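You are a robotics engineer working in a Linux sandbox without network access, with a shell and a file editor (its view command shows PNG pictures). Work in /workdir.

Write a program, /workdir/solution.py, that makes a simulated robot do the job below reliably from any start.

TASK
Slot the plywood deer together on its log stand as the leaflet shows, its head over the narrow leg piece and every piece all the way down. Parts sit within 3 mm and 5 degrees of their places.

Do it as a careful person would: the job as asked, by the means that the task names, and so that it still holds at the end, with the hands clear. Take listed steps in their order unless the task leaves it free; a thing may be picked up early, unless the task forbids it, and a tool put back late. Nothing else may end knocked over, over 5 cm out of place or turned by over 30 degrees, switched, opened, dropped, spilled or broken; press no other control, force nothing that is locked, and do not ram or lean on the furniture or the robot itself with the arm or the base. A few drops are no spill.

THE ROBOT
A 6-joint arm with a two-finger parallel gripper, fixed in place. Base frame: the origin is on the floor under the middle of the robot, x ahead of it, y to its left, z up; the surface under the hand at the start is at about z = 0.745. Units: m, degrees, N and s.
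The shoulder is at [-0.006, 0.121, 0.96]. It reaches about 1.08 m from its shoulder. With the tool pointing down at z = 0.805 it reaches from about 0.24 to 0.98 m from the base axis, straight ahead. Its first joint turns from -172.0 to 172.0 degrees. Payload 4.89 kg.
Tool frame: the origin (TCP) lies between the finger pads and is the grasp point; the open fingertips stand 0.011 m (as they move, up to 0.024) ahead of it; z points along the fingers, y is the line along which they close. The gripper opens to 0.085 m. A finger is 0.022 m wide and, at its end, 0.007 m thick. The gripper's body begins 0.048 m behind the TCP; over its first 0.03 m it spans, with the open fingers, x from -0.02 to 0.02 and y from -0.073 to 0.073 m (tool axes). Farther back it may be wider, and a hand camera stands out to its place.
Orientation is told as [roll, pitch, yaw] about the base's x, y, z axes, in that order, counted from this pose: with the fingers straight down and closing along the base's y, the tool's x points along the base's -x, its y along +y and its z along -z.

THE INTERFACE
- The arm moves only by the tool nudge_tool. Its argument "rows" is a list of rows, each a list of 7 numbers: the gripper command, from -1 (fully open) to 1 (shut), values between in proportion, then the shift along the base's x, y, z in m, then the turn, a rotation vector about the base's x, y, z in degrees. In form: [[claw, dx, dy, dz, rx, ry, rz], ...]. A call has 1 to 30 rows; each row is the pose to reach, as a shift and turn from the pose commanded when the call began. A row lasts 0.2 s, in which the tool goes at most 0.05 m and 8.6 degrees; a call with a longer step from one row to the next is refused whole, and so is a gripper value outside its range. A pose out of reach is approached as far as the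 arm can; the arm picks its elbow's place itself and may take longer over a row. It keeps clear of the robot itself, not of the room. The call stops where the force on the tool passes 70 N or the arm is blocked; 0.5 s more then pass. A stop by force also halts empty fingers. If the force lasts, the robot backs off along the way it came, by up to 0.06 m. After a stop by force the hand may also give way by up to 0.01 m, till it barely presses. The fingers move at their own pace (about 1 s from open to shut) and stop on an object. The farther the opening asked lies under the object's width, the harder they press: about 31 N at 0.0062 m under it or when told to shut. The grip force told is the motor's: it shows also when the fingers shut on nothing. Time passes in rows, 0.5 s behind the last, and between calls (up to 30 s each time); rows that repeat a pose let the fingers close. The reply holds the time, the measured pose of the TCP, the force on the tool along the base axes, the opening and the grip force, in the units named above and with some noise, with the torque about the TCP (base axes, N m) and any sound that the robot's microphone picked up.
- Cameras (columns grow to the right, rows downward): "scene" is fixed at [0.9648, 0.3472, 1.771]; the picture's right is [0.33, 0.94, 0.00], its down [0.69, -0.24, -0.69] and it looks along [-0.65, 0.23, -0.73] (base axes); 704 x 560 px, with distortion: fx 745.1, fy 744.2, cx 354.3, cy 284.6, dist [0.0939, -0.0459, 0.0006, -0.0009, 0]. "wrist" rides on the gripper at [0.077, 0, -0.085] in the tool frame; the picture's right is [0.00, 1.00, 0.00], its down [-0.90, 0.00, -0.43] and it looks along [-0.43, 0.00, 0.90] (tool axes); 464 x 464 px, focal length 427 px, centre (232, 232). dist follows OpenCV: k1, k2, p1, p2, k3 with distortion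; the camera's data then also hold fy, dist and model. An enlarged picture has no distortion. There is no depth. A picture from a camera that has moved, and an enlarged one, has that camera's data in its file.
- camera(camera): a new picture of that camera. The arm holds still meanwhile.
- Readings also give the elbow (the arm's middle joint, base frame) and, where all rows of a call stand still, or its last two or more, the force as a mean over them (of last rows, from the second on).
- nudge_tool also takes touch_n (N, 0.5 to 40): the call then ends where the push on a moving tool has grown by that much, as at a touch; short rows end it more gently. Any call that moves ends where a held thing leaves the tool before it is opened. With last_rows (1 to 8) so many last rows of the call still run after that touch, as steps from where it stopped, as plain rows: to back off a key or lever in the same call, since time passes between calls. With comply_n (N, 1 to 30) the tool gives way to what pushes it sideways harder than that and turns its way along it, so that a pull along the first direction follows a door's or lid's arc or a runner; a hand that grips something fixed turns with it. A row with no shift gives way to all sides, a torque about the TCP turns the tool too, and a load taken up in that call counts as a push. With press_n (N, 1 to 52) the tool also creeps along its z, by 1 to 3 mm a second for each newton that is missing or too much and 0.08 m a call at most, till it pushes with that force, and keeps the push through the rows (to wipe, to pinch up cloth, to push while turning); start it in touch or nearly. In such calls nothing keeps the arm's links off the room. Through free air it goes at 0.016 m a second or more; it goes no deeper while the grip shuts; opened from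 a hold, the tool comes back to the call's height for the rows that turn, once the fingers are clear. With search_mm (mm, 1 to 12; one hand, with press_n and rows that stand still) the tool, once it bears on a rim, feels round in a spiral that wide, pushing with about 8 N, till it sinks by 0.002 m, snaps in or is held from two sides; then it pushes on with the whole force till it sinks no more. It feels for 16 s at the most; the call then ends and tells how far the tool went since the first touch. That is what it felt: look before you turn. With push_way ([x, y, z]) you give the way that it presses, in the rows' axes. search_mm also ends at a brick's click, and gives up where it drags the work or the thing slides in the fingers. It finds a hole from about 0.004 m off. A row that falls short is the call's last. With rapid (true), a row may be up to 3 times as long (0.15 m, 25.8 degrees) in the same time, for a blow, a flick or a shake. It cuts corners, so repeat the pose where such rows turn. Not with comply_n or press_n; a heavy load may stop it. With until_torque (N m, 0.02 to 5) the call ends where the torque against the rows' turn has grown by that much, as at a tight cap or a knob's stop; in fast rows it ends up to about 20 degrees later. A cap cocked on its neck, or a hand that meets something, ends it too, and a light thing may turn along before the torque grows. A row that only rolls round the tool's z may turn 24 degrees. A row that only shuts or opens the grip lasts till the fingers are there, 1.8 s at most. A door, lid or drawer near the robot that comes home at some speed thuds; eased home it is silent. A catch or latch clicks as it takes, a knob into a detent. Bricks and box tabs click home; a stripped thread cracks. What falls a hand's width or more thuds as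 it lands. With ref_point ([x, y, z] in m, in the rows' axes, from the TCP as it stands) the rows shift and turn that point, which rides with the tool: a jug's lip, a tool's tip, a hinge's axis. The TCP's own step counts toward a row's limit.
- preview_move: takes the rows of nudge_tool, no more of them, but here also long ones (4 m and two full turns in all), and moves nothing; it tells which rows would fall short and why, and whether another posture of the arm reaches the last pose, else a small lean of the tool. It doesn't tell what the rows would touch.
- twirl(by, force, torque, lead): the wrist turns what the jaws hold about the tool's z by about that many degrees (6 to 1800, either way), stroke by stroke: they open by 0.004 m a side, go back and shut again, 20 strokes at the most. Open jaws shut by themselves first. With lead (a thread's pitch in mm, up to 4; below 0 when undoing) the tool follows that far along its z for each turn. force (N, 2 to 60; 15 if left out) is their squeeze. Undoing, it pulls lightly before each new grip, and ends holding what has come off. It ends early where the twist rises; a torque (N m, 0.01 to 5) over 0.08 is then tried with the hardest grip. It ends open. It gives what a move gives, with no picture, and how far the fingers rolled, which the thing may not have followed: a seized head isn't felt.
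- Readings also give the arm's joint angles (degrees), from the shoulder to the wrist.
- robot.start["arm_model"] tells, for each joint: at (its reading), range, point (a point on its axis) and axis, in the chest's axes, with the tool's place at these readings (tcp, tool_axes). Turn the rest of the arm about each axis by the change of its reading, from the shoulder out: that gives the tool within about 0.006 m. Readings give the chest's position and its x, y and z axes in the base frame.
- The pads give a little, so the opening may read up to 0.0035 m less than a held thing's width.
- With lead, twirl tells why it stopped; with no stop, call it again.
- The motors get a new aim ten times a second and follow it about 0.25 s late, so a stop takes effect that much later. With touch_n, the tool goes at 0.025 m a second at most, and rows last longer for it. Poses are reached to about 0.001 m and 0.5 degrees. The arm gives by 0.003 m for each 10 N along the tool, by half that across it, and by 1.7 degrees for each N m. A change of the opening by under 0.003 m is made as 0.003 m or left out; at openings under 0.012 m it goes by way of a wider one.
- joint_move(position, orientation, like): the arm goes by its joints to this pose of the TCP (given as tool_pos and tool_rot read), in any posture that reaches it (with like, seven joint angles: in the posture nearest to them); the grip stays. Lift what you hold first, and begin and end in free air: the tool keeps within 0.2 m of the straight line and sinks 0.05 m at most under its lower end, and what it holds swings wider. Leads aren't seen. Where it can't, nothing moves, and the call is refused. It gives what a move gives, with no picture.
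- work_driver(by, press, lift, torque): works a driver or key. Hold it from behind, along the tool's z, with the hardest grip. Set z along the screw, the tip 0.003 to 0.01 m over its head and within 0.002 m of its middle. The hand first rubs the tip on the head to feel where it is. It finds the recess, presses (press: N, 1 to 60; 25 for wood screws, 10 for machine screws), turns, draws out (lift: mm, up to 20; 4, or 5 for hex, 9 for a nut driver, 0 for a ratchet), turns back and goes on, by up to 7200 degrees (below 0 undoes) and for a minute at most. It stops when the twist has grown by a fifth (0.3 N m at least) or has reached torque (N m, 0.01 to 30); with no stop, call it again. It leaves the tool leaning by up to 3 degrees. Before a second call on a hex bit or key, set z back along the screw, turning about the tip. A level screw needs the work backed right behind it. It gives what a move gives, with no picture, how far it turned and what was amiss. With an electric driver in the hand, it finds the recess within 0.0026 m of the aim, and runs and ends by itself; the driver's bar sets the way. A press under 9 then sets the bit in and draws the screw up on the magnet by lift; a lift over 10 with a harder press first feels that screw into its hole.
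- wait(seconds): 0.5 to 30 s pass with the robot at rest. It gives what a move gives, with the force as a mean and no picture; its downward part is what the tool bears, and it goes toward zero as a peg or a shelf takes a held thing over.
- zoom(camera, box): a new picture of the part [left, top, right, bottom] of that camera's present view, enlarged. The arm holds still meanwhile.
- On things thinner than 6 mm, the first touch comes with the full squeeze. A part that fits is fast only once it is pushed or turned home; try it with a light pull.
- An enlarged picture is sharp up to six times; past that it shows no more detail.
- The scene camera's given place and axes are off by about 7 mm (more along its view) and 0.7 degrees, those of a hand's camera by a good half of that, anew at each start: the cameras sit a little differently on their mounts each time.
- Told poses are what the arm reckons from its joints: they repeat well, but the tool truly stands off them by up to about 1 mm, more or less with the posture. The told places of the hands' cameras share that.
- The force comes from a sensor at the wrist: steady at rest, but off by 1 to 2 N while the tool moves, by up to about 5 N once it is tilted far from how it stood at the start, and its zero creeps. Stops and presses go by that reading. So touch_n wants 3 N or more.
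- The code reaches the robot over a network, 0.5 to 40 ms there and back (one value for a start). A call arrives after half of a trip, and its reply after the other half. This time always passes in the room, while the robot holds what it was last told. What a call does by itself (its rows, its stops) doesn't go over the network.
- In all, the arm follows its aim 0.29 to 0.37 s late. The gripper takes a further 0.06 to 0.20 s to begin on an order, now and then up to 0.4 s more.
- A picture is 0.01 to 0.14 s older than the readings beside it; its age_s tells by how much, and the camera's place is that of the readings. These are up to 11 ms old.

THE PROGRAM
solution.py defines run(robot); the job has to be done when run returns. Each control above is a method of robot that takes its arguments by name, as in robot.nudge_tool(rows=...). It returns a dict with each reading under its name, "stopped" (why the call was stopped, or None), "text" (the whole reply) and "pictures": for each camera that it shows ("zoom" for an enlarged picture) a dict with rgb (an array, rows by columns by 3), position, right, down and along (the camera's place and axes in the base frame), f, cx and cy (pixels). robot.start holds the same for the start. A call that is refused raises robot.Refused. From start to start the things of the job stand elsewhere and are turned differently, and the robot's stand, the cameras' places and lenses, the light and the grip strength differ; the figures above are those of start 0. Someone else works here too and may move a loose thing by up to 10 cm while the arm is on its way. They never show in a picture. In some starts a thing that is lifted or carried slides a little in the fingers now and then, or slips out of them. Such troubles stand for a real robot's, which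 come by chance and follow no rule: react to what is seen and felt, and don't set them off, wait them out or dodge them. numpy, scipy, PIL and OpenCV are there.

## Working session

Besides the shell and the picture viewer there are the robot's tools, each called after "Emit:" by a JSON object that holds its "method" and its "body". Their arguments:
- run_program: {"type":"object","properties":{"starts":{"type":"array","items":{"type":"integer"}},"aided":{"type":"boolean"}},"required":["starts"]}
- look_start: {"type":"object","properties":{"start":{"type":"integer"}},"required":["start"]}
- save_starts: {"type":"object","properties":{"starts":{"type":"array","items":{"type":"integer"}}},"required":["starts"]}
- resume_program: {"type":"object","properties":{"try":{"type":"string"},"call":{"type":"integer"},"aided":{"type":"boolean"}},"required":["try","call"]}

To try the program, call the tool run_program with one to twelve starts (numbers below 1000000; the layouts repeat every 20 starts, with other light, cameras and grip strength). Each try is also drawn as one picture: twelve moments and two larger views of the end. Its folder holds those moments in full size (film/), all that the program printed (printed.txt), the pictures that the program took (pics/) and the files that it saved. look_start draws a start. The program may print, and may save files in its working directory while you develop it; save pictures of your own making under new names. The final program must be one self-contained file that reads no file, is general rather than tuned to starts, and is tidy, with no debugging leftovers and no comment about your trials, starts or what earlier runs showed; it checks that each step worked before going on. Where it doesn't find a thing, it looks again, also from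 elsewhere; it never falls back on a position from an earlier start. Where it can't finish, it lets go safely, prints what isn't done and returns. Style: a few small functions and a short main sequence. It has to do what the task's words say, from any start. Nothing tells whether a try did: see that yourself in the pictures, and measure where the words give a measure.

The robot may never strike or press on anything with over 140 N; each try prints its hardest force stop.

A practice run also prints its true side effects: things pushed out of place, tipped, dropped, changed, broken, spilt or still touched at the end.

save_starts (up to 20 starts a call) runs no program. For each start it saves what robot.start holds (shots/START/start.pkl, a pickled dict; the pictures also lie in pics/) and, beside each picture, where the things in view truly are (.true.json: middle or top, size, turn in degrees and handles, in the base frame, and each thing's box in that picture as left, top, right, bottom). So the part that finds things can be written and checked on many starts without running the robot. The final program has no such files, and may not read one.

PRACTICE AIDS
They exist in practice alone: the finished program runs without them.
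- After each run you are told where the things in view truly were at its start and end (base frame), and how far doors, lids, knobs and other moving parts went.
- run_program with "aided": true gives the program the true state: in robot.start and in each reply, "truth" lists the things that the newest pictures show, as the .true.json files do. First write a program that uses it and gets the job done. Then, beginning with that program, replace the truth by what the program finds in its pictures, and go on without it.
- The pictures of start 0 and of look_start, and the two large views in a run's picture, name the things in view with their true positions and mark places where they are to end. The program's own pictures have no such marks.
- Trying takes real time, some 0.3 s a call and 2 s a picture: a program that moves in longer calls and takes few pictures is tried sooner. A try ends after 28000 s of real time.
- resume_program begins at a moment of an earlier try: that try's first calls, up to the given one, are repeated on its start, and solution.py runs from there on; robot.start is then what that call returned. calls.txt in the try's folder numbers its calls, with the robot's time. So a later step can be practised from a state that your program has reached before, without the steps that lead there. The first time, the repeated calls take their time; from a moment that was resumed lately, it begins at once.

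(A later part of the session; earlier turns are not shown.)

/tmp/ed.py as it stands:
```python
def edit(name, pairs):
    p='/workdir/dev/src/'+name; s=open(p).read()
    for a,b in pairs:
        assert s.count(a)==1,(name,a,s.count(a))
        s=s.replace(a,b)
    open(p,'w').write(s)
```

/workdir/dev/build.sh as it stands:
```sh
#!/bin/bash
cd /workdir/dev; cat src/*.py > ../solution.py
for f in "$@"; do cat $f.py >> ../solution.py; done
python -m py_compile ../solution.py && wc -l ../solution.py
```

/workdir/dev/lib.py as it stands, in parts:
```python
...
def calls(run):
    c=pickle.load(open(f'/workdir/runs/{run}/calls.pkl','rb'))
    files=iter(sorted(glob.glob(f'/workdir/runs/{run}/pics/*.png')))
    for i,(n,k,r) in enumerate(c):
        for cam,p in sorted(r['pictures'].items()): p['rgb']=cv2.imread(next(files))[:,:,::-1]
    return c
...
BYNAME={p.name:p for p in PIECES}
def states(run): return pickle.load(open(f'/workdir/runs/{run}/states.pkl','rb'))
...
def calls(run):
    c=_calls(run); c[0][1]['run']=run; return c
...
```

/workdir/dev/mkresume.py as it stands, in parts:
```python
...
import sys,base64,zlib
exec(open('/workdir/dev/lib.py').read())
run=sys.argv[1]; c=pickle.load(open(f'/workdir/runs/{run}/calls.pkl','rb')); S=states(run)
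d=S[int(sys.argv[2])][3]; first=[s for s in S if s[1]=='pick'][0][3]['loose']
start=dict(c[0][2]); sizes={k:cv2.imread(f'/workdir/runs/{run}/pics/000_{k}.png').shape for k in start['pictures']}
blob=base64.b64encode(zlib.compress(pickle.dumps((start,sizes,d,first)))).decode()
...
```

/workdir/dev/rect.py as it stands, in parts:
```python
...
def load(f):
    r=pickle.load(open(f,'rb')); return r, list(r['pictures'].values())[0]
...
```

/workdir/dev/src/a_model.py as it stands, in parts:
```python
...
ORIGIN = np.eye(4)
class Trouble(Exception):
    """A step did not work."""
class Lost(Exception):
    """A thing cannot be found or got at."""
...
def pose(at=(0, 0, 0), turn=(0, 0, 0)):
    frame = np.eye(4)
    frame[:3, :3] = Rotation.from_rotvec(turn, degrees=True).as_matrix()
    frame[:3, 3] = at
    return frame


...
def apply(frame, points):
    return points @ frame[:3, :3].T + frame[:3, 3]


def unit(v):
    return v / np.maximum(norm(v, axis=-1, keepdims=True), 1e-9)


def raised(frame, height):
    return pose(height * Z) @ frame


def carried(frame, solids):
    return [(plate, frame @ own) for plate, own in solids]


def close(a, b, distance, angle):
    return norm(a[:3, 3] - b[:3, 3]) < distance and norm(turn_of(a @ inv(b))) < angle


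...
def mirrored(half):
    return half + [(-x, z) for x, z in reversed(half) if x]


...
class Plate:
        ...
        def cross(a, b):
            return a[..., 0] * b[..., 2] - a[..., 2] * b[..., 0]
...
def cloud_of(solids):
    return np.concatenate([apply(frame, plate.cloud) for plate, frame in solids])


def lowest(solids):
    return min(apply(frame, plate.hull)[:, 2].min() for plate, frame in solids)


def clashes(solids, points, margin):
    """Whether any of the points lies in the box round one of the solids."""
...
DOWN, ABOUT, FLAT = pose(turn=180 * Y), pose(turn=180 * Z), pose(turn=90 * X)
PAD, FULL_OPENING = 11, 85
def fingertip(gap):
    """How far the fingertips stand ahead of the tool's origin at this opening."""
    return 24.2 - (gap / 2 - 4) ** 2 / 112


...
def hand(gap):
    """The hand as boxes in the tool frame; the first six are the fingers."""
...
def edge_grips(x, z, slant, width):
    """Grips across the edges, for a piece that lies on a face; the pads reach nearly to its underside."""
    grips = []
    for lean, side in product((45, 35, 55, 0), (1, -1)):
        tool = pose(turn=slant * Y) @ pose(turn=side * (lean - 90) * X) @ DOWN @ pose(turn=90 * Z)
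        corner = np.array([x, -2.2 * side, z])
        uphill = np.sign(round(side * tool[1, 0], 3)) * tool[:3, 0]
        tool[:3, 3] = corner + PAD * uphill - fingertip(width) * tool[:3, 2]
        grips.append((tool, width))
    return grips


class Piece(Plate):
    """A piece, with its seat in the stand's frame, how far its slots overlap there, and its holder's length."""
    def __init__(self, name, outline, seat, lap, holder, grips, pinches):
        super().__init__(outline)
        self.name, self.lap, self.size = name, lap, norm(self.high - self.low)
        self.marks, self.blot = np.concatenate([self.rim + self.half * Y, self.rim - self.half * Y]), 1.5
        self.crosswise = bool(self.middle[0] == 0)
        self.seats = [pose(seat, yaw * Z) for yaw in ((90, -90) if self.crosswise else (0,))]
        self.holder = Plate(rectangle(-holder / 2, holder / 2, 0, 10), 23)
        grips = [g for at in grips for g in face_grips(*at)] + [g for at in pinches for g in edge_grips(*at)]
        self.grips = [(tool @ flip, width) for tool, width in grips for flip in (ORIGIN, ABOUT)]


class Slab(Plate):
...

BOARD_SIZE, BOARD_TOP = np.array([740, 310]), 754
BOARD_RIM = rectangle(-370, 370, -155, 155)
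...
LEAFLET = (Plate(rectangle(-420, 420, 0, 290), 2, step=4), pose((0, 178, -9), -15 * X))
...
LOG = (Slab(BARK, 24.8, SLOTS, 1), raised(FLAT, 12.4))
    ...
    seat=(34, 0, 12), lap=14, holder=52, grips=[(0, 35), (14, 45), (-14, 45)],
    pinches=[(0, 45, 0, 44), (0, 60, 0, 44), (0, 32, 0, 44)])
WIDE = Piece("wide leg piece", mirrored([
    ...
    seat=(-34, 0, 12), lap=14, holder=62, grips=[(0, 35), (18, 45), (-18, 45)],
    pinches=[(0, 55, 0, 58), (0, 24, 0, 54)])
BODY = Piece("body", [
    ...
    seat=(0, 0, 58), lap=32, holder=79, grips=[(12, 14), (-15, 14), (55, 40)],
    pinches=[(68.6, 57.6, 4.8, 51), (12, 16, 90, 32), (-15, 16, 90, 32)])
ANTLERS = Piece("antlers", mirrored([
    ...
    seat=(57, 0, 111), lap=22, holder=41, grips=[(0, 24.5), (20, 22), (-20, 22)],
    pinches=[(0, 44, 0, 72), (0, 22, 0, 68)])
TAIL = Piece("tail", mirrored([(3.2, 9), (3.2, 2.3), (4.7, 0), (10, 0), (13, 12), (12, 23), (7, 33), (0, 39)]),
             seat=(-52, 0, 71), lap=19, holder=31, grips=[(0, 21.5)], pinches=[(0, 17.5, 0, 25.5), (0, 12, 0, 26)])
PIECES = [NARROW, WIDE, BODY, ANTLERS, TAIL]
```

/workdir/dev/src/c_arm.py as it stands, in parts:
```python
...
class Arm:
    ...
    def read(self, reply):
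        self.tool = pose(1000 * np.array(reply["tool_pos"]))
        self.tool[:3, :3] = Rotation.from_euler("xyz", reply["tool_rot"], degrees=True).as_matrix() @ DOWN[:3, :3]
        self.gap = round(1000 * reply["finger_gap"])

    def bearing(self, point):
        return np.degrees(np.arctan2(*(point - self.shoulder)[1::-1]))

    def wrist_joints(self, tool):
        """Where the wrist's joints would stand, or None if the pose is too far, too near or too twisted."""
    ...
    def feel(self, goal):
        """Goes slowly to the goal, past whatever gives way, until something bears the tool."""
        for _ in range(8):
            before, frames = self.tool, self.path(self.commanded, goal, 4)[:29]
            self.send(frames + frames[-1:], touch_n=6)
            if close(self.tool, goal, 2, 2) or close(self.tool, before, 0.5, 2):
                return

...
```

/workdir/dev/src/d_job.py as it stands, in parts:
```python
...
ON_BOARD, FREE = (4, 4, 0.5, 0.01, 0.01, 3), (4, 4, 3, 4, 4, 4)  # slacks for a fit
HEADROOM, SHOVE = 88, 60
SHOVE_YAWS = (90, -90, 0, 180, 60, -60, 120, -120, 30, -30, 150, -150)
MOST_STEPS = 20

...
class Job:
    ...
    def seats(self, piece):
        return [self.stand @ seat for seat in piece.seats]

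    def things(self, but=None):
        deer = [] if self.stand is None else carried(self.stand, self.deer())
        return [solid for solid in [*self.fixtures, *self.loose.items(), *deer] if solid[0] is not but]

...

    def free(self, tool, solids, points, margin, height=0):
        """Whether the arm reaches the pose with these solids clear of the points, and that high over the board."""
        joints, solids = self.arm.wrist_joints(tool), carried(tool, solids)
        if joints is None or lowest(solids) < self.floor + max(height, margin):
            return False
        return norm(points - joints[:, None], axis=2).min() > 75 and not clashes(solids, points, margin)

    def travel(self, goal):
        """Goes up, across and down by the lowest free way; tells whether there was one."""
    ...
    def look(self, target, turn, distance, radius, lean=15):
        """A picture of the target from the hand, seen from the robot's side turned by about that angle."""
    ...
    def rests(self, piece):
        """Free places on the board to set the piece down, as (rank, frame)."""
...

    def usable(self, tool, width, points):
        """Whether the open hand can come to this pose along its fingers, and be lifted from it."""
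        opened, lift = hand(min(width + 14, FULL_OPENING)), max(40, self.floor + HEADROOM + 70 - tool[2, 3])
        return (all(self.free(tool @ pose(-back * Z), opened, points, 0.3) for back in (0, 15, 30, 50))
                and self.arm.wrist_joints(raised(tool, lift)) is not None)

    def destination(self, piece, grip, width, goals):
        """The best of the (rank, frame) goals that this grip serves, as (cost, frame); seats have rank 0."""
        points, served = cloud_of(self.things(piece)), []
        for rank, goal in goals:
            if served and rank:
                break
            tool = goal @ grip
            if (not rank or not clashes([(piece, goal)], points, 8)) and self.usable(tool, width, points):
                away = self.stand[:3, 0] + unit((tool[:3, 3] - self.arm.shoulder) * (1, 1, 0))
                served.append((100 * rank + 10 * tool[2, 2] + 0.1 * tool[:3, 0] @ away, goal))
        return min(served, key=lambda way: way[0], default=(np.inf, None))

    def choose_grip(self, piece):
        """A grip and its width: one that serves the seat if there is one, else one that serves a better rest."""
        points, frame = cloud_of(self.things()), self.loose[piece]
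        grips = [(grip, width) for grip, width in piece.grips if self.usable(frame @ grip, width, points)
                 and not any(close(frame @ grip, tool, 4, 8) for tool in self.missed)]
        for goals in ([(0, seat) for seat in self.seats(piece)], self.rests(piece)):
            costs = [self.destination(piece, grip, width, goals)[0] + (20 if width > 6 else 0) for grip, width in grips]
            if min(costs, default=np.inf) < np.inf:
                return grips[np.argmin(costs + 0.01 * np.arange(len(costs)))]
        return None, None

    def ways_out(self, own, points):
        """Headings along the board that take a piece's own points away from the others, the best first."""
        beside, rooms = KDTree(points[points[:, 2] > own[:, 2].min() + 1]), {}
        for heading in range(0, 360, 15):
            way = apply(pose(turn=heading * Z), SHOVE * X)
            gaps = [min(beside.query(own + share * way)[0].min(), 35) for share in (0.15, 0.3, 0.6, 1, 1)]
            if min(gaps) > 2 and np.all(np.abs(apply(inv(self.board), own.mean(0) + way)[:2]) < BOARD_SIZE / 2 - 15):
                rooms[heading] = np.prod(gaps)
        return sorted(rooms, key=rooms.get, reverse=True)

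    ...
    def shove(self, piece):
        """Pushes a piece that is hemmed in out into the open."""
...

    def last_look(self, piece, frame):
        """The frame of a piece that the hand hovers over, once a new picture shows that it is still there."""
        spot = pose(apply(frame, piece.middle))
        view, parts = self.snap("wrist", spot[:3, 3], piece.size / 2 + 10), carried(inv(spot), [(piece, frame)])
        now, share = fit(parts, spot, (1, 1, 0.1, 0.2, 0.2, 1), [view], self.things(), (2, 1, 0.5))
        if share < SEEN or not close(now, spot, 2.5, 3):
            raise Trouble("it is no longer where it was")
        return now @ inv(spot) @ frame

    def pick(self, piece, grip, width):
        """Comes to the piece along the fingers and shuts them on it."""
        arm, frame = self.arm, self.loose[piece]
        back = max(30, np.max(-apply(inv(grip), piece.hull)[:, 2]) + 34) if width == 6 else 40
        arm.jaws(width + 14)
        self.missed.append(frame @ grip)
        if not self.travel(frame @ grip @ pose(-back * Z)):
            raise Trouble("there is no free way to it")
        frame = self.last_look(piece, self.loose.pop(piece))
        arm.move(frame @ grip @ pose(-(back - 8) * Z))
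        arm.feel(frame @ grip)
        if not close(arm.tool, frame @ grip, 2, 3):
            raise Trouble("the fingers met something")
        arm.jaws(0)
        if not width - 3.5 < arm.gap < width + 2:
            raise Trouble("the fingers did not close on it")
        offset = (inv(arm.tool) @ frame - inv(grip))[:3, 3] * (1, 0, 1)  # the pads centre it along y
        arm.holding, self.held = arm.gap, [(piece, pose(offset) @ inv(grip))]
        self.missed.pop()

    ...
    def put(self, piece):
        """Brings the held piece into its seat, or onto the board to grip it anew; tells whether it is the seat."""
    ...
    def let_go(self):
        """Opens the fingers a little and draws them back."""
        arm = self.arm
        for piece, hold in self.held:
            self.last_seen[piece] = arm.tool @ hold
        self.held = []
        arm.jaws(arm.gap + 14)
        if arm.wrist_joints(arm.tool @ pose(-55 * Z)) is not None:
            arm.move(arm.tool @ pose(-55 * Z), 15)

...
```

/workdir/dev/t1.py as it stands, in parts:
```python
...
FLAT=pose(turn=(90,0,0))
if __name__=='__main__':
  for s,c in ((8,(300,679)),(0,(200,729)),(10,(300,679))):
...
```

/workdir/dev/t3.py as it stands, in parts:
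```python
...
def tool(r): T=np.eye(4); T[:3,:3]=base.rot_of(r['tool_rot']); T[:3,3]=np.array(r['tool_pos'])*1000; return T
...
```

```bash
cd /workdir && nproc && free -g | head -2
cat > dev/mc.py <<'E'
"""planner Monte-Carlo: mc.py N [only indices]"""
import os; os.environ['OMP_NUM_THREADS']=os.environ['OPENBLAS_NUM_THREADS']='1'
exec(open('/workdir/dev/lib.py').read())
from scipy.optimize import linprog
import multiprocessing as mp, collections
RUNS=[r.split('/')[-2] for r in sorted(glob.glob('/workdir/runs/03[258]_*/states.pkl'))]
def base(run):
    c=pickle.load(open(f'/workdir/runs/{run}/calls.pkl','rb')); start=c[0][2]
    for p in start['pictures'].values(): p['rgb']=np.zeros((8,8,3),np.uint8)
    d=[s for s in states(run) if s[1]=='pick'][0][3]
    return start,d
BASES=[b for b in map(base,RUNS) if len(b[1]['loose'])==5]
class R: Refused=RuntimeError
def mkjob(b,k):
    start,d=b; r=R(); r.start=start; j=Job(r)
    j.mount,j.stand,j.board,j.floor=d['mount'],d['stand'],d['board'],d['floor']
    j.homes={BYNAME[n]:f for n,f in d['loose'].items()}; j.last_seen=dict(j.homes)
    j.fixtures=carried(j.board,[LEAFLET])+[(p.holder,f) for p,f in j.homes.items()]
    j.fitted=PIECES[:k]; j.loose={p:j.homes[p] for p in PIECES[k+1:]}
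    a=j.arm
    def move(goal,step=40): a.tool=a.commanded=goal
    def jaws(o): a.gap=round(min(o,85))
    a.move=a.feel=move; a.jaws=jaws; j.snap=lambda *x: None
    return j
def height(j,P):
    h=np.where(np.all(np.abs(apply(inv(j.board),P)[:,:2])<BOARD_SIZE/2,1),j.floor,j.floor-9)
    for pl,f in j.fixtures[1:]:
        L=apply(inv(f),np.c_[P[:,:2],np.full(len(P),j.floor)]); h=np.where((np.abs(L[:,0])<pl.high[0])&(np.abs(L[:,1])<11.4),j.floor+10,h)
    return np.where(norm(P[:,:2]-j.stand[:2,3],axis=1)<72,j.floor+24.8,h)
def lay(j,p,xy,yaw,side):
    T=pose(turn=yaw*Z)@pose(turn=90*side*X); under=p.cloud[np.abs(p.cloud[:,1]+3*side)<.01]; com=under.mean(0)
    Q=apply(T,under-com); h=height(j,Q+(*xy,0))
    r=linprog([0,0,1],A_ub=-np.c_[Q[:,:2],np.ones(len(Q))],b_ub=-h,bounds=[(-.8,.8),(-.8,.8),(None,None)]); a,b,c=r.x
    n=unit(np.array([-a,-b,1])); 
    if n[2]<0.8: return None
    f=pose((*xy,c),unit(np.cross(Z,n))*np.degrees(np.arccos(min(n[2],1))))@T@pose(-com)
    P=apply(f,under); f=raised(f,np.max(height(j,P)-P[:,2]))
    tall=[s for s in j.things(p) if s[0] is not LOG[0] and not any(s[0] is q.holder for q in PIECES)]
    if KDTree(cloud_of(tall)).query(cloud_of([(p,f)]))[0].min()<2.5: return None
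    return f
def sample(i):
    rng=np.random.default_rng(i); b=BASES[rng.integers(len(BASES))]; k=int(rng.integers(5)); j=mkjob(b,k); p=PIECES[k]
    home,seat=j.homes[p][:2,3],j.seats(p)[0][:2,3]; kind=rng.choice(3,p=[.45,.4,.15])
    while True:
        xy=[home+rng.normal(0,32,2),home+(seat-home)*rng.uniform(0,1.1)+rng.normal(0,45,2),apply(j.board,np.r_[rng.uniform(-1,1,2)*(330,165),0])[:2]][kind]
        if apply(inv(j.board),np.r_[xy,754])[1]>170: continue
        yaw,side=rng.uniform(0,360),rng.choice([1,-1]); f=lay(j,p,xy,yaw,side)
        if f is not None: j.loose[p]=f; return j,p,kind
def relay(j,p,f):
    side=1 if f[2,1]>0 else -1; under=p.cloud[np.abs(p.cloud[:,1]+3*side)<.01]
    g=lay(j,p,apply(f,under.mean(0))[:2],np.degrees(np.arctan2(f[1,0],f[0,0])),side)
    return f if g is None else g
def trial(i):
    t0=time.process_time(); j,p,kind=sample(i); f0=j.loose[p]; story=[]; a=j.arm; end='steps'
    for step in range(8):
        f=j.loose[p]; a.gap=85; j.held=[]; a.holding=0
        a.tool=a.commanded=pose((*f[:2,3],j.floor+260),a.bearing(f[:3,3])*Z)@pose(-60*X)@DOWN
        try: j.look(apply(f,p.middle),(-75,75)[step%2],280,50,0)
        except Trouble: pass
        try:
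            grip,width=j.choose_grip(p)
            if grip is None:
                j.last_seen[p]=f; j.shove(p); j.loose[p]=relay(j,p,j.last_seen[p]); story.append('shove'); continue
            j.last_look=lambda piece,frame: frame
            def jaws(o): a.gap=round(min(o,85)) if o else round(width)
            keep=a.jaws; a.jaws=jaws
            try: j.pick(p,grip,width)
            finally: a.jaws=keep
            j.measure_hold=lambda to_seat: None; j.slot_in=lambda seat,tool: a.move(tool) or True
            if j.put(p): story.append('seat'); end='ok'; break
            j.loose[p]=raised(a.tool@j.held[0][1],4); story.append('rest')
        except Trouble as t:
            story.append('T:'+str(t)[-16:])
            if j.held: f=relay(j,p,pose((a.tool@j.held[0][1]-f)[:3,3]*(1,1,0))@f)
            j.loose[p]=f
        except Lost as t: end='lost'; break
    L=inv(j.board)@f0; m=apply(L,p.middle)
    return i,end,p.name[:6],int(kind),np.round(m).astype(int).tolist(),round(np.degrees(np.arccos(abs(f0[2,1])))),story,round(time.process_time()-t0)
if __name__=='__main__':
    idx=[int(x) for x in sys.argv[2].split(',')] if len(sys.argv)>2 else range(int(sys.argv[1]))
    with mp.Pool(int(os.environ.get('NP',os.cpu_count()))) as pool: res=pool.map(trial,idx,1)
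    pickle.dump(res,open('/tmp/mc.pkl','wb'))
    for r in [r for r in res if r[1]!='ok' or len(sys.argv)>2][:45]: print(*r)
    print(collections.Counter(r[1] for r in res), collections.Counter(s for r in res for s in r[6]),'cpu mean',np.mean([r[-1] for r in res]),'max',max(r[-1] for r in res))
E
time python dev/mc.py 16
```

```text
2
               total        used        free      shared  buff/cache   available
Mem:               3           0           3           0           0           3
4 lost tail 1 [11, -18, 26] 0 [] 5
10 lost tail 0 [113, -46, 6] 21 [] 2
15 lost antler 1 [99, 36, 14] 22 [] 1
Counter({'ok': 13, 'lost': 3}) Counter({'seat': 13, 'rest': 4, 'T:o free way to it': 1, 'shove': 1}) cpu mean 1.75 max 5
real	0m14.413s
user	0m26.497s
sys	0m0.839s
```

```bash
cd /workdir && time python dev/mc.py 300; cp /tmp/mc.pkl /tmp/mc_old.pkl
```

```text
/workdir/dev/mc.py:78: RuntimeWarning: invalid value encountered in arccos
  return i,end,p.name[:6],int(kind),np.round(m).astype(int).tolist(),round(np.degrees(np.arccos(abs(f0[2,1])))),story,round(time.process_time()-t0)
/workdir/dev/mc.py:78: RuntimeWarning: invalid value encountered in arccos
  return i,end,p.name[:6],int(kind),np.round(m).astype(int).tolist(),round(np.degrees(np.arccos(abs(f0[2,1])))),story,round(time.process_time()-t0)
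multiprocessing.pool.RemoteTraceback: 
"""
Traceback (most recent call last):
  File "/workdir/dev/mc.py", line 78, in trial
    return i,end,p.name[:6],int(kind),np.round(m).astype(int).tolist(),round(np.degrees(np.arccos(abs(f0[2,1])))),story,round(time.process_time()-t0)
                                                                       ~~~~~^^^^^^^^^^^^^^^^^^^^^^^^^^^^^^^^^^^^^
ValueError: cannot convert float NaN to integer
"""

The above exception was the direct cause of the following exception:

Traceback (most recent call last):
  File "/workdir/dev/mc.py", line 81, in <module>
    with mp.Pool(int(os.environ.get('NP',os.cpu_count()))) as pool: res=pool.map(trial,idx,1)
                                                                        ~~~~~~~~^^^^^^^^^^^^^
ValueError: cannot convert float NaN to integer

real	4m49.058s
user	9m22.120s
sys	0m10.465s
```

```bash
cd /workdir && sed -i 's/np.arccos(abs(f0\[2,1\]))/np.arccos(min(1,abs(f0[2,1])))/' dev/mc.py && time python dev/mc.py 200; cp /tmp/mc.pkl /tmp/mc_old.pkl
```

```text
4 lost tail 1 [11, -18, 26] 0 [] 5
10 lost tail 0 [113, -46, 6] 21 [] 2
15 lost antler 1 [99, 36, 14] 22 [] 1
23 lost antler 1 [120, -8, 1] 0 [] 1
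26 steps body 0 [-199, 115, 0] 0 ['rest', 'rest', 'rest', 'rest', 'rest', 'rest', 'rest', 'rest'] 6
29 lost narrow 1 [-155, -5, 7] 15 [] 0
33 steps body 1 [-122, 87, 19] 8 ['rest', 'rest', 'rest', 'rest', 'rest', 'rest', 'rest', 'rest'] 7
39 steps body 1 [-156, 79, -1] 0 ['rest', 'rest', 'rest', 'rest', 'rest', 'rest', 'rest', 'rest'] 7
41 lost tail 1 [12, 31, 26] 0 [] 2
45 steps body 1 [-78, 75, 17] 23 ['rest', 'rest', 'rest', 'rest', 'rest', 'rest', 'rest', 'rest'] 6
46 lost tail 0 [134, -24, 5] 21 [] 2
47 lost antler 1 [157, -1, 0] 0 ['shove'] 1
49 lost wide l 1 [76, 89, 17] 21 [] 1
50 lost antler 1 [180, 9, 1] 0 ['shove'] 2
52 lost antler 1 [158, 20, -1] 0 ['shove'] 2
64 lost tail 1 [14, -9, 25] 0 [] 4
69 lost body 1 [-44, 25, 26] 0 [] 4
74 lost tail 1 [9, 5, 26] 0 [] 3
82 lost tail 2 [-131, 152, 1] 0 [] 3
83 lost wide l 0 [170, 87, 11] 14 [] 0
88 lost wide l 1 [65, 88, 18] 30 [] 0
89 steps body 1 [-80, 79, 17] 23 ['rest', 'rest', 'rest', 'rest', 'rest', 'rest', 'rest', 'rest'] 7
93 lost tail 1 [-10, 102, 24] 0 ['shove', 'shove', 'shove', 'shove', 'shove'] 5
100 lost tail 1 [-21, 73, 26] 0 [] 3
101 lost tail 0 [156, -26, 2] 0 ['shove'] 4
104 lost tail 1 [-4, -19, 25] 0 [] 5
106 lost tail 0 [160, -55, 7] 34 [] 2
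110 lost tail 1 [90, -2, 1] 0 [] 3
111 lost narrow 0 [-111, -49, 6] 18 [] 0
117 lost tail 0 [96, 0, 0] 0 [] 3
119 lost tail 1 [-9, 53, 25] 0 [] 2
120 lost tail 0 [143, -77, 7] 20 [] 2
133 lost tail 1 [-13, 94, 25] 0 ['shove'] 3
134 lost tail 1 [34, -20, 26] 0 [] 5
137 lost tail 0 [118, -51, 7] 27 [] 2
147 lost tail 1 [-7, 64, 26] 0 [] 3
151 steps body 0 [-250, 123, 6] 8 ['rest', 'rest', 'rest', 'rest', 'rest', 'rest', 'rest', 'rest'] 7
157 lost wide l 2 [141, 122, 6] 8 [] 0
159 lost tail 1 [-61, 18, 25] 0 [] 4
161 steps body 1 [-108, 117, 12] 11 ['rest', 'rest', 'rest', 'rest', 'rest', 'rest', 'rest', 'rest'] 7
169 steps body 1 [-148, 57, 0] 0 ['rest', 'rest', 'rest', 'rest', 'rest', 'rest', 'rest', 'rest'] 6
170 lost antler 2 [105, 58, 1] 0 [] 2
176 lost tail 0 [119, 4, 1] 0 [] 3
180 steps body 1 [-186, 85, 10] 8 ['rest', 'rest', 'rest', 'rest', 'rest', 'rest', 'rest', 'rest'] 6
181 lost antler 1 [101, 24, 13] 23 [] 1
Counter({'ok': 152, 'lost': 38, 'steps': 10}) Counter({'seat': 152, 'rest': 133, 'shove': 17, 'T:o free way to it': 6}) cpu mean 1.94 max 7
real	3m8.400s
user	6m6.154s
sys	0m6.818s
```

```bash
cd /workdir && python - <<'E'
exec(open('/workdir/dev/lib.py').read())
import re
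for f in sorted(glob.glob('/workdir/runs/0[23]*/log.txt')):
    run=f.split('/')[-2]
    if run<'027' or run>='039': continue
    L=open(f).read().split('\n')
    try: S=states(run); c=pickle.load(open(f'/workdir/runs/{run}/calls.pkl','rb'))
    except Exception: continue
    for l in L:
        m=re.match(r'\[(\d+)\] TROUBLE (it slipped|drop)',l)
        if not m: continue
        n=int(m[1]); prev=[s for s in S if s[0]<n and s[1]=='pick'][-1]; nxt=[s for s in S if s[0]>n and s[1] in('pick','shove')]
        name=prev[2][0]; B=inv(prev[3]['board']); p=BYNAME[name]
        at=apply(B,1000*np.array(c[n-1][2]['tool_pos'])); home=apply(B@prev[3]['loose'][name],p.middle)
        s=''
        if nxt and nxt[0][2][0]==name:
            fr=B@nxt[0][3]['loose'][name]; s=f"{np.round(apply(fr,p.middle)).astype(int)} tilt {np.degrees(np.arccos(min(1,abs(fr[2,1])))):.0f} {nxt[0][1]}"
        print(run[:3],run[9:],m[2][:5],name[:6],'from',np.round(home).astype(int),'tool',np.round(at).astype(int),'->',s)
E
```

```text
027 62 it sl narrow from [-170  -30   35] tool [ 33  36 165] -> [18 34 62] tilt 90 pick
027 64 it sl tail from [140 -51  18] tool [ 53  -4 222] -> [ 91 -22  18] tilt 90 pick
027 65 it sl tail from [140 -51  19] tool [ 64  -9 216] -> [ 99 -28  18] tilt 89 pick
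031 86 it sl wide l from [-302  -51   38] tool [-187   -7  157] -> [-93 -33  38] tilt 90 pick
031 86 it sl wide l from [-304  -53   37] tool [-58  43 163] -> [-130   27   38] tilt 90 pick
031 86 it sl wide l from [-130   27   38] tool [ 51  57 152] -> [78 45 28] tilt 0 pick
031 87 it sl wide l from [171  76  37] tool [ 33  40 166] -> [ 72 -98   1] tilt 1 pick
031 87 it sl wide l from [ 72 -98   1] tool [  73 -106  117] -> [  77 -118    1] tilt 1 pick
031 87 it sl wide l from [-302   42    1] tool [-308   14   30] -> [-299   -1    1] tilt 0 pick
031 87 it sl wide l from [-299   -1    1] tool [-286  -23   34] -> [-297   -4    1] tilt 0 pick
032 86 it sl wide l from [171  73  36] tool [172  74 151] -> [171  74  35] tilt 90 pick
035 100 drop narrow from [-170  -29   36] tool [-170  -29  151] -> [-170  -80    0] tilt 0 pick
035 100 it sl narrow from [-170  -80    0] tool [-148  -75  124] -> [-144  -60    6] tilt 11 pick
035 100 it sl narrow from [-144  -60    6] tool [-128  -65  126] -> [-147  -58    7] tilt 12 pick
035 100 it sl narrow from [-147  -58    7] tool [-106  -44  134] -> [-108  -33    0] tilt 0 pick
035 100 drop wide l from [169  77  36] tool [-35  36 165] -> [-80  36  21] tilt 33 pick
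035 100 it sl wide l from [-300  -49    0] tool [-199  -18  141] -> [-274  -54    0] tilt 0 pick
035 100 drop tail from [140 -48  16] tool [140 -47 165] -> [ 195 -104    9] tilt 90 pick
035 100 it sl tail from [ 195 -104    9] tool [-228  -45  135] -> [-132 -143    0] tilt 2 pick
035 101 drop body from [-200   78   33] tool [-188   77  131] -> [-199   78   34] tilt 90 pick
035 101 drop antler from [236 -27  26] tool [ 59  38 199] -> [42 39 86] tilt 41 pick
035 101 drop tail from [141 -47  15] tool [104 -26 240] -> [ 90 -97  -1] tilt 2 pick
035 43 drop wide l from [170  74  37] tool [ 34  53 161] -> [ 31 159   0] tilt 10 shove
035 50 drop wide l from [169  76  37] tool [132  73 156] -> [166 114   7] tilt 9 pick
035 50 it sl wide l from [-299    0    1] tool [-298  -21  112] -> [-301   -4    1] tilt 0 pick
035 50 it sl wide l from [-301   -4    1] tool [-240   -1  133] -> [-273    0    2] tilt 0 pick
035 50 drop antler from [235 -29  29] tool [234 -29 144] -> [233 -29  28] tilt 90 pick
035 50 it sl tail from [140 -49  18] tool [139 -49 136] -> [140 -50  18] tilt 90 pick
035 50 drop tail from [140 -50  18] tool [140 -49  61] -> [140 -50  18] tilt 90 pick
035 54 drop narrow from [-171  -30   36] tool [-170  -30  152] -> [-171  -69    6] tilt 9 pick
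035 54 drop wide l from [170  74  36] tool [-34  35 164] -> [-90  34  17] tilt 26 pick
035 54 it sl wide l from [-90  34  17] tool [-301   15   43] -> [-300   -3    1] tilt 0 pick
035 54 drop antler from [234 -32  27] tool [217 -23 147] -> [227 -61   7] tilt 12 pick
035 54 it sl antler from [227 -61   7] tool [227 -81  96] -> [299 -26   0] tilt 0 pick
035 97 drop narrow from [-169  -32   37] tool [-132  -13  155] -> [-148   21    1] tilt 0 shove
035 97 drop wide l from [170  77  37] tool [-34  35 166] -> [-83  37  20] tilt 30 pick
035 97 drop antler from [236 -28  27] tool [ 57  34 201] -> 
035 98 it sl narrow from [-170  -31   37] tool [ 34  34 166] -> [22 34 63] tilt 90 pick
035 98 drop wide l from [170  73  37] tool [139  71 155] -> [104 110   1] tilt 0 pick
035 98 drop antler from [235 -32  28] tool [231 -29 144] -> [278 -80   1] tilt 1 pick
035 98 it sl antler from [ 198 -124    1] tool [ 214 -137  113] -> [ 199 -122    1] tilt 0 pick
035 99 drop wide l from [170  74  37] tool [-34  29 164] -> [-35  39  56] tilt 88 pick
035 99 drop body from [-200   74   36] tool [-188   73  134] -> [-206   74   36] tilt 90 pick
035 99 drop tail from [140 -51  18] tool [ 62  -9 227] -> [123 -29   8] tilt 19 pick
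038 310 it sl wide l from [171  75  36] tool [171  75 152] -> [171  35   6] tilt 9 pick
```

```bash
cd /workdir && cat > /tmp/b.py <<'E'
exec(open('/workdir/dev/mc.py').read().split("if __name__")[0])
_cg=Job.choose_grip
def cg(j,p):
    g,w=_cg(j,p); f=inv(j.board)@j.loose[p]
    pts=cloud_of(j.things())
    print('  at',np.round(vec(f)),'r',round(norm(j.loose[p][:2,3]-j.arm.shoulder[:2])),'usable',[(k,w_) for k,(g_,w_) in enumerate(p.grips) if j.usable(j.loose[p]@g_,w_,pts)],'chosen',[k for k,x in enumerate(p.grips) if x[0] is g])
    return g,w
Job.choose_grip=cg
for i in eval(sys.argv[1]): print(trial(i))
E
python /tmp/b.py 26,39 2>&1 | cut -c1-330 | awk 'NR<=4 || (NR>=9 && NR<=13)'
```

```text
  at [-159.  122.    0.  -52.  -92.   92.] r 769 usable [(127, 32)] chosen [127]
  at [-290.  -61.    0.   -7.  124. -124.] r 584 usable [(110, 51), (114, 32), (115, 32), (118, 32), (119, 32), (123, 32), (126, 32), (127, 32), (130, 32), (131, 32), (134, 32), (135, 32), (139, 32), (142, 32), (143, 32)] chosen [110]
  at [-290.  -61.    0.   -7.  124. -124.] r 584 usable [(110, 51), (114, 32), (115, 32), (118, 32), (119, 32), (123, 32), (126, 32), (127, 32), (130, 32), (131, 32), (134, 32), (135, 32), (139, 32), (142, 32), (143, 32)] chosen [110]
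  at [-290.  -61.    0.   -7.  124. -124.] r 584 usable [(110, 51), (114, 32), (115, 32), (118, 32), (119, 32), (123, 32), (126, 32), (127, 32), (130, 32), (131, 32), (134, 32), (135, 32), (139, 32), (142, 32), (143, 32)] chosen [110]
(26, 'steps', 'body', 0, [-199, 115, 0], 0, ['rest', 'rest', 'rest', 'rest', 'rest', 'rest', 'rest', 'rest'], 7)
  at [-120.   99.   -1.   73.  -63.  -63.] r 752 usable [(112, 32), (113, 32), (116, 32), (117, 32), (120, 32), (124, 32), (125, 32), (128, 32), (129, 32), (132, 32), (133, 32), (136, 32), (140, 32), (141, 32)] chosen [124]
  at [-319.  -64.   -1.   90.    5.    5.] r 585 usable [(108, 51), (109, 51), (112, 32), (113, 32), (116, 32), (117, 32), (120, 32), (124, 32), (125, 32), (128, 32), (129, 32), (132, 32), (133, 32), (136, 32), (140, 32), (141, 32)] chosen [109]
  at [-319.  -64.   -1.   90.    5.    5.] r 585 usable [(108, 51), (109, 51), (112, 32), (113, 32), (116, 32), (117, 32), (120, 32), (124, 32), (125, 32), (128, 32), (129, 32), (132, 32), (133, 32), (136, 32), (140, 32), (141, 32)] chosen [109]
  at [-319.  -64.   -1.   90.    5.    5.] r 585 usable [(108, 51), (109, 51), (112, 32), (113, 32), (116, 32), (117, 32), (120, 32), (124, 32), (125, 32), (128, 32), (129, 32), (132, 32), (133, 32), (136, 32), (140, 32), (141, 32)] chosen [109]
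```

```bash
cd /workdir && cat > /tmp/c.py <<'E'
exec(open('/workdir/dev/mc.py').read().split("if __name__")[0])
j,p,_=sample(26); del j.loose[p]
rs=[g for r,g in j.rests(p) if r==4]
for g in rs[:6]:
    j.loose[p]=g; pts=cloud_of(j.things()); out=[]
    for k in range(96,108):
        t=g@p.grips[k][0]; h=carried(t,hand(65))
        out.append((k,int(j.arm.wrist_joints(t) is not None),round(lowest(h)-j.floor,1),int(clashes(h,pts,.3)),int(j.usable(t,51,pts))))
    print(np.round(vec(inv(j.board)@g)),[o for o in out if o[2]>-3])
del j.loose[p]
for k in range(96,112):
    print(k,j.destination(p,p.grips[k][0],51,[(0,s) for s in j.seats(p)])[0],j.destination(p,p.grips[k][0],51,j.rests(p))[0],end=' | ')
E
python /tmp/c.py
```

```text
[-318.  -64.    0.   90.    5.    5.] [(96, 0, np.float64(3.0), 0, 0), (97, 0, np.float64(3.0), 0, 0), (100, 0, np.float64(3.4), 0, 0), (101, 0, np.float64(3.4), 0, 0), (104, 0, np.float64(2.6), 0, 0)]
[-334.  -78.    0.   87.   28.   28.] [(96, 1, np.float64(3.0), 0, 1), (97, 1, np.float64(3.0), 0, 1), (100, 1, np.float64(3.4), 0, 1), (101, 1, np.float64(3.4), 0, 1), (104, 1, np.float64(2.6), 0, 0)]
[-298.  -60.    0.   89.  -19.  -19.] [(96, 0, np.float64(3.0), 0, 0), (97, 0, np.float64(3.0), 0, 0), (100, 0, np.float64(3.4), 0, 0), (101, 0, np.float64(3.4), 0, 0), (104, 0, np.float64(2.6), 0, 0)]
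[-290.  -61.    0.   -7.  124. -124.] [(98, 0, np.float64(3.0), 0, 0), (99, 0, np.float64(3.0), 0, 0), (102, 0, np.float64(3.4), 0, 0), (103, 0, np.float64(3.4), 0, 0), (107, 0, np.float64(2.6), 0, 0)]
[-310.  -61.    0.  -35.  106. -107.] [(98, 0, np.float64(3.0), 0, 0), (99, 0, np.float64(3.0), 0, 0), (102, 0, np.float64(3.4), 0, 0), (103, 0, np.float64(3.4), 0, 0), (107, 0, np.float64(2.6), 0, 0)]
[-272.  -72.    0.  -24. -114.  114.] [(98, 1, np.float64(3.0), 0, 1), (99, 1, np.float64(3.0), 0, 1), (102, 1, np.float64(3.4), 0, 1), (103, 1, np.float64(3.4), 0, 1), (107, 1, np.float64(2.6), 0, 1)]
96 inf 92.86466677026382 | 97 inf 92.89787870058386 | 98 -6.974127757884884 92.88612250445713 | 99 -7.119218527726653 93.04587076391277 | 100 inf 94.21216361967056 | 101 inf 94.24127560807366 | 102 -5.654357824201731 94.22765657294843 | 103 -5.777892640443009 94.35925269754625 | 104 inf 91.90413922458966 | 105 inf 91.77027751993806 | 106 -8.08197959167905 91.76074136888023 | 107 -8.244243319588309 91.94371314930255 | 108 inf 390.078561005958 | 109 inf 389.921438994042 | 110 inf 389.90481322203766 | 111 inf 390.040709822686 | 
```

```bash
cd /workdir && cat /tmp/ed.py && python - <<'E'
exec(open('/tmp/ed.py').read())
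edit('a_model',[
('''    for lean, side in product((45, 35, 55, 0), (1, -1)):''','''    for lean, side in product((45, 35, 55, 0, 20, -20, -45), (1, -1)):'''),
('''def lowest(solids):
    return min(apply(frame, plate.hull)[:, 2].min() for plate, frame in solids)
''','''def hull_of(solids):
    return np.concatenate([apply(frame, plate.hull) for plate, frame in solids])


def lowest(solids):
    return hull_of(solids)[:, 2].min()
'''),
('''        self.grips = [(tool @ flip, width) for tool, width in grips for flip in (ORIGIN, ABOUT)]
''','''        self.grips = [(tool @ flip, width) for tool, width in grips for flip in (ORIGIN, ABOUT)]
        self.lifts = [(tool, width) for tool, width in self.grips if width > 6][:4]  # these stand it up from flat
'''),
('''    pinches=[(0, 45, 0, 44), (0, 60, 0, 44), (0, 32, 0, 44)])''',
 '''    pinches=[(0, 45, 0, 44), (0, 60, 0, 44), (0, 32, 0, 44), (0, 12, 0, 44), (16.5, 9, 0, 11), (-16.5, 9, 0, 11),
             (14, 39, 90, 78), (-14, 39, 90, 78)])'''),
('''    pinches=[(0, 55, 0, 58), (0, 24, 0, 54)])''',
 '''    pinches=[(0, 55, 0, 58), (0, 24, 0, 54), (0, 10, 0, 54), (21.5, 9, 0, 11), (-21.5, 9, 0, 11),
             (16.5, 39, 90, 78), (-16.5, 39, 90, 78)])'''),
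('''(12, 16, 90, 32), (-15, 16, 90, 32)])''','''(12, 16, 90, 32), (-15, 16, 90, 32), (-44, 16, 90, 32)])'''),
('''    pinches=[(0, 44, 0, 72), (0, 22, 0, 68)])''','''    pinches=[(0, 44, 0, 72), (0, 22, 0, 68), (0, 0, 0, 27), (17.5, 30, 90, 60), (-17.5, 30, 90, 60)])'''),
('''TAIL = Piece("tail", mirrored([(3.2, 9), (3.2, 2.3), (4.7, 0), (10, 0), (13, 12), (12, 23), (7, 33), (0, 39)]),
             seat=(-52, 0, 71), lap=19, holder=31, grips=[(0, 21.5)], pinches=[(0, 17.5, 0, 25.5), (0, 12, 0, 26)])''',
'''TAIL = Piece("tail", mirrored([
    (3.2, 9), (3.2, 2.3), (4.7, 0), (10, 0), (13, 12), (12, 23), (7, 33), (0, 39)]),
    seat=(-52, 0, 71), lap=19, holder=31, grips=[(0, 21.5)],
    pinches=[(0, 17.5, 0, 25.5), (0, 12, 0, 26), (0, 19.5, 90, 39)])'''),
])
s=open('/workdir/dev/src/d_job.py').read()
a=s.index('    def ways_out'); b=s.index('    def last_look')
s=s[:a]+'''    def ways_out(self, rim, points):
        """Shifts along the board that keep a piece's rim off the other things, the roomiest ending first."""
        tree, middle, ways = KDTree(points), rim.mean(0), []
        for heading, length in product(range(0, 360, 15), (20, 45, 70)):
            way = apply(pose(turn=heading * Z), length * X)
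            swept = np.concatenate([rim + d * unit(way) + up * Z for d in range(8, length + 5, 5) for up in (0, 3)])
            if tree.query(swept, distance_upper_bound=2)[0].min() > 2 and self.on_board(middle + way, 25):
                ways.append(way)
        return sorted(ways, key=lambda way: -self.room(middle + way, points))

    def shoves(self, piece, points):
        """Pushes with shut fingers on the piece's rim, as (the tool's first pose, its shift), the best first."""
        frame, own = self.loose[piece], cloud_of([(piece, self.loose[piece])])
        rim, inward = apply(frame, piece.rim[::5]), np.cross(piece.ways[::5], Y) @ frame[:3, :3].T
        for way in self.ways_out(rim, points):
            ahead, heading = unit(way), np.degrees(np.arctan2(way[1], way[0]))
            aside = np.abs((rim - rim.mean(0)) @ np.cross(Z, ahead)) + 100 * (inward @ ahead < 0.4)
            spots = rim[np.argsort(aside)[:np.sum(aside < piece.size / 4)]]
            for lean, spot, yaw in product((0, 25, -25, 50), spots, SHOVE_YAWS):
                turn = pose(turn=(heading + yaw) * Z) @ pose(turn=-lean * Y) @ DOWN
                tool = pose(spot + (PAD * abs(np.sin(np.radians(lean))) - 0.5) * Z) @ turn @ pose(-fingertip(0) * Z)
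                starts = (pose(-back * ahead) @ tool for back in range(10, 30, 3))
                start = next((s for s in starts if not clashes(carried(s, hand(0)[:5]), own, 2)), None)
                if start is not None:
                    yield start, way + 3 * ahead

    def choose_shove(self, piece):
        points, all_points = cloud_of(self.things(piece)), cloud_of(self.things())
        for start, way in self.shoves(piece, points):
            if (self.fresh(start) and self.usable(start, 0, all_points)
                    and all(self.free(pose(share * way) @ start, hand(0), points, 1) for share in np.linspace(1, 0, 8))):
                return start, way
        raise Lost(f"there is no way to get at the {piece.name}")

    # picking up

    def approach(self, tool, opening, back):
        """Brings the hand to that far behind a pose, which counts as tried until the try has worked."""
        self.arm.jaws(opening)
        self.missed.append(tool)
        if not self.travel(tool @ pose(-back * Z)):
            raise Trouble("there is no free way to it")

    def shove(self, piece):
        """Pushes a piece that is hemmed in out into the open."""
        arm, (start, way) = self.arm, self.choose_shove(piece)
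        self.approach(start, 0, 40)
        del self.loose[piece]
        arm.feel(start)
        arm.feel(pose(way) @ arm.tool)
        self.last_seen[piece] = pose((arm.tool - start)[:3, 3]) @ self.last_seen[piece]
        arm.move(pose(-3 * unit(way)) @ arm.tool @ pose(-40 * Z), 15)

'''+s[b:]
open('/workdir/dev/src/d_job.py','w').write(s)
edit('d_job',[
('HEADROOM, SHOVE = 88, 60','HEADROOM, CLEARANCE = 88, 14'),
('MOST_STEPS = 20','MOST_STEPS = 30'),
('''        arm.jaws(width + 14)
        self.missed.append(frame @ grip)
        if not self.travel(frame @ grip @ pose(-back * Z)):
            raise Trouble("there is no free way to it")
''','''        self.approach(frame @ grip, width + CLEARANCE, back)
'''),
('arm.jaws(arm.gap + 14)','arm.jaws(arm.gap + CLEARANCE)'),
('''    def free(self, tool, solids, points, margin, height=0):
        """Whether the arm reaches the pose with these solids clear of the points, and that high over the board."""
        joints, solids = self.arm.wrist_joints(tool), carried(tool, solids)
        if joints is None or lowest(solids) < self.floor + max(height, margin):
            return False
        return norm(points - joints[:, None], axis=2).min() > 75 and not clashes(solids, points, margin)
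''','''    def on_board(self, points, inset):
        return np.all(np.abs(apply(inv(self.board), points)[..., :2]) < BOARD_SIZE / 2 - inset, -1)

    def room(self, spot, points):
        """How far the things stay from the spot; the taller they are, the nearer they count."""
        return np.min(norm((points - spot)[:, :2], axis=1) - 0.5 * (points[:, 2] - self.floor))

    def free(self, tool, solids, points, margin, height=0):
        """Whether the arm reaches the pose with these solids clear of the points, and that high over the ground."""
        joints = self.arm.wrist_joints(tool)
        if joints is None:
            return False
        corners = apply(tool, hull_of(solids))
        if np.any(corners[:, 2] < self.floor - BOARD_THICK * ~self.on_board(corners, -PAD) + max(height, margin)):
            return False
        near = points[np.all((points > corners.min(0) - 2 * margin) & (points < corners.max(0) + 2 * margin), 1)]
        return not clashes(carried(tool, solids), near, margin) and norm(points - joints[:, None], axis=2).min() > 75
'''),
('''    def usable(self, tool, width, points):
        """Whether the open hand can come to this pose along its fingers, and be lifted from it."""
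        opened, lift = hand(min(width + 14, FULL_OPENING)), max(40, self.floor + HEADROOM + 70 - tool[2, 3])
''','''    def fresh(self, tool):
        return not any(close(tool, tried, 4, 8) for tried in self.missed)

    def usable(self, tool, width, points):
        """Whether the hand, open for that width, can come to this pose along its fingers and be lifted from it."""
        opened = hand(width and min(width + CLEARANCE, FULL_OPENING))
        lift = max(40, self.floor + HEADROOM + 70 - tool[2, 3])
'''),
('''            if (not rank or not clashes([(piece, goal)], points, 8)) and self.usable(tool, width, points):
''','''            if (self.usable(tool, width, points) and not (rank and clashes([(piece, goal)], points, 8))
                    and (rank < 4 or any(self.usable(goal @ lift, wide, points) for lift, wide in piece.lifts))):
'''),
('''        grips = [(grip, width) for grip, width in piece.grips if self.usable(frame @ grip, width, points)
                 and not any(close(frame @ grip, tool, 4, 8) for tool in self.missed)]
''','''        grips = [(grip, width) for grip, width in piece.grips
                 if self.usable(frame @ grip, width, points) and self.fresh(frame @ grip)]
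'''),
])
edit('a_model',[('BOARD_SIZE, BOARD_TOP = np.array([740, 310]), 754','BOARD_SIZE, BOARD_TOP, BOARD_THICK = np.array([740, 310]), 754, 9')])
E
time python dev/mc.py 200
```

```text
def edit(name, pairs):
    p='/workdir/dev/src/'+name; s=open(p).read()
    for a,b in pairs:
        assert s.count(a)==1,(name,a,s.count(a))
        s=s.replace(a,b)
    open(p,'w').write(s)
4 lost tail 1 [11, -18, 26] 0 [] 5
10 lost tail 0 [113, -46, 6] 21 [] 2
15 lost antler 1 [99, 36, 14] 22 [] 1
23 lost antler 1 [120, -8, 1] 0 [] 1
26 steps body 0 [-199, 115, 0] 0 ['rest', 'rest', 'rest', 'rest', 'rest', 'rest', 'rest', 'rest'] 6
29 lost narrow 1 [-155, -5, 7] 15 [] 0
33 steps body 1 [-122, 87, 19] 8 ['rest', 'rest', 'rest', 'rest', 'rest', 'rest', 'rest', 'rest'] 6
39 steps body 1 [-156, 79, -1] 0 ['rest', 'rest', 'rest', 'rest', 'rest', 'rest', 'rest', 'rest'] 7
41 lost tail 1 [12, 31, 26] 0 [] 2
45 steps body 1 [-78, 75, 17] 23 ['rest', 'rest', 'rest', 'rest', 'rest', 'rest', 'rest', 'rest'] 6
46 lost tail 0 [134, -24, 5] 21 [] 2
47 lost antler 1 [157, -1, 0] 0 ['shove'] 1
49 lost wide l 1 [76, 89, 17] 21 [] 1
50 lost antler 1 [180, 9, 1] 0 ['shove'] 2
52 lost antler 1 [158, 20, -1] 0 ['shove'] 2
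64 lost tail 1 [14, -9, 25] 0 [] 4
69 lost body 1 [-44, 25, 26] 0 [] 3
74 lost tail 1 [9, 5, 26] 0 [] 3
82 lost tail 2 [-131, 152, 1] 0 [] 3
83 lost wide l 0 [170, 87, 11] 14 [] 0
88 lost wide l 1 [65, 88, 18] 30 [] 0
89 steps body 1 [-80, 79, 17] 23 ['rest', 'rest', 'rest', 'rest', 'rest', 'rest', 'rest', 'rest'] 7
93 lost tail 1 [-10, 102, 24] 0 ['shove', 'shove', 'shove', 'shove', 'shove'] 5
100 lost tail 1 [-21, 73, 26] 0 [] 2
101 lost tail 0 [156, -26, 2] 0 ['shove'] 4
104 lost tail 1 [-4, -19, 25] 0 [] 5
106 lost tail 0 [160, -55, 7] 34 [] 1
110 lost tail 1 [90, -2, 1] 0 [] 3
111 lost narrow 0 [-111, -49, 6] 18 [] 0
117 lost tail 0 [96, 0, 0] 0 [] 3
119 lost tail 1 [-9, 53, 25] 0 [] 2
120 lost tail 0 [143, -77, 7] 20 [] 2
133 lost tail 1 [-13, 94, 25] 0 ['shove'] 3
134 lost tail 1 [34, -20, 26] 0 [] 5
137 lost tail 0 [118, -51, 7] 27 [] 2
147 lost tail 1 [-7, 64, 26] 0 [] 3
151 steps body 0 [-250, 123, 6] 8 ['rest', 'rest', 'rest', 'rest', 'rest', 'rest', 'rest', 'rest'] 7
157 lost wide l 2 [141, 122, 6] 8 [] 0
159 lost tail 1 [-61, 18, 25] 0 [] 5
161 steps body 1 [-108, 117, 12] 11 ['rest', 'rest', 'rest', 'rest', 'rest', 'rest', 'rest', 'rest'] 7
169 steps body 1 [-148, 57, 0] 0 ['rest', 'rest', 'rest', 'rest', 'rest', 'rest', 'rest', 'rest'] 7
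170 lost antler 2 [105, 58, 1] 0 [] 2
176 lost tail 0 [119, 4, 1] 0 [] 3
180 steps body 1 [-186, 85, 10] 8 ['rest', 'rest', 'rest', 'rest', 'rest', 'rest', 'rest', 'rest'] 6
181 lost antler 1 [101, 24, 13] 23 [] 1
Counter({'ok': 152, 'lost': 38, 'steps': 10}) Counter({'seat': 152, 'rest': 133, 'shove': 17, 'T:o free way to it': 6}) cpu mean 1.94 max 8Traceback (most recent call last):
  File "<stdin>", line 2, in <module>
  File "<string>", line 2, in edit
FileNotFoundError: [Errno 2] No such file or directory: '/workdir/dev/src/a_model'

real	3m10.777s
user	6m11.251s
sys	0m5.782s
```

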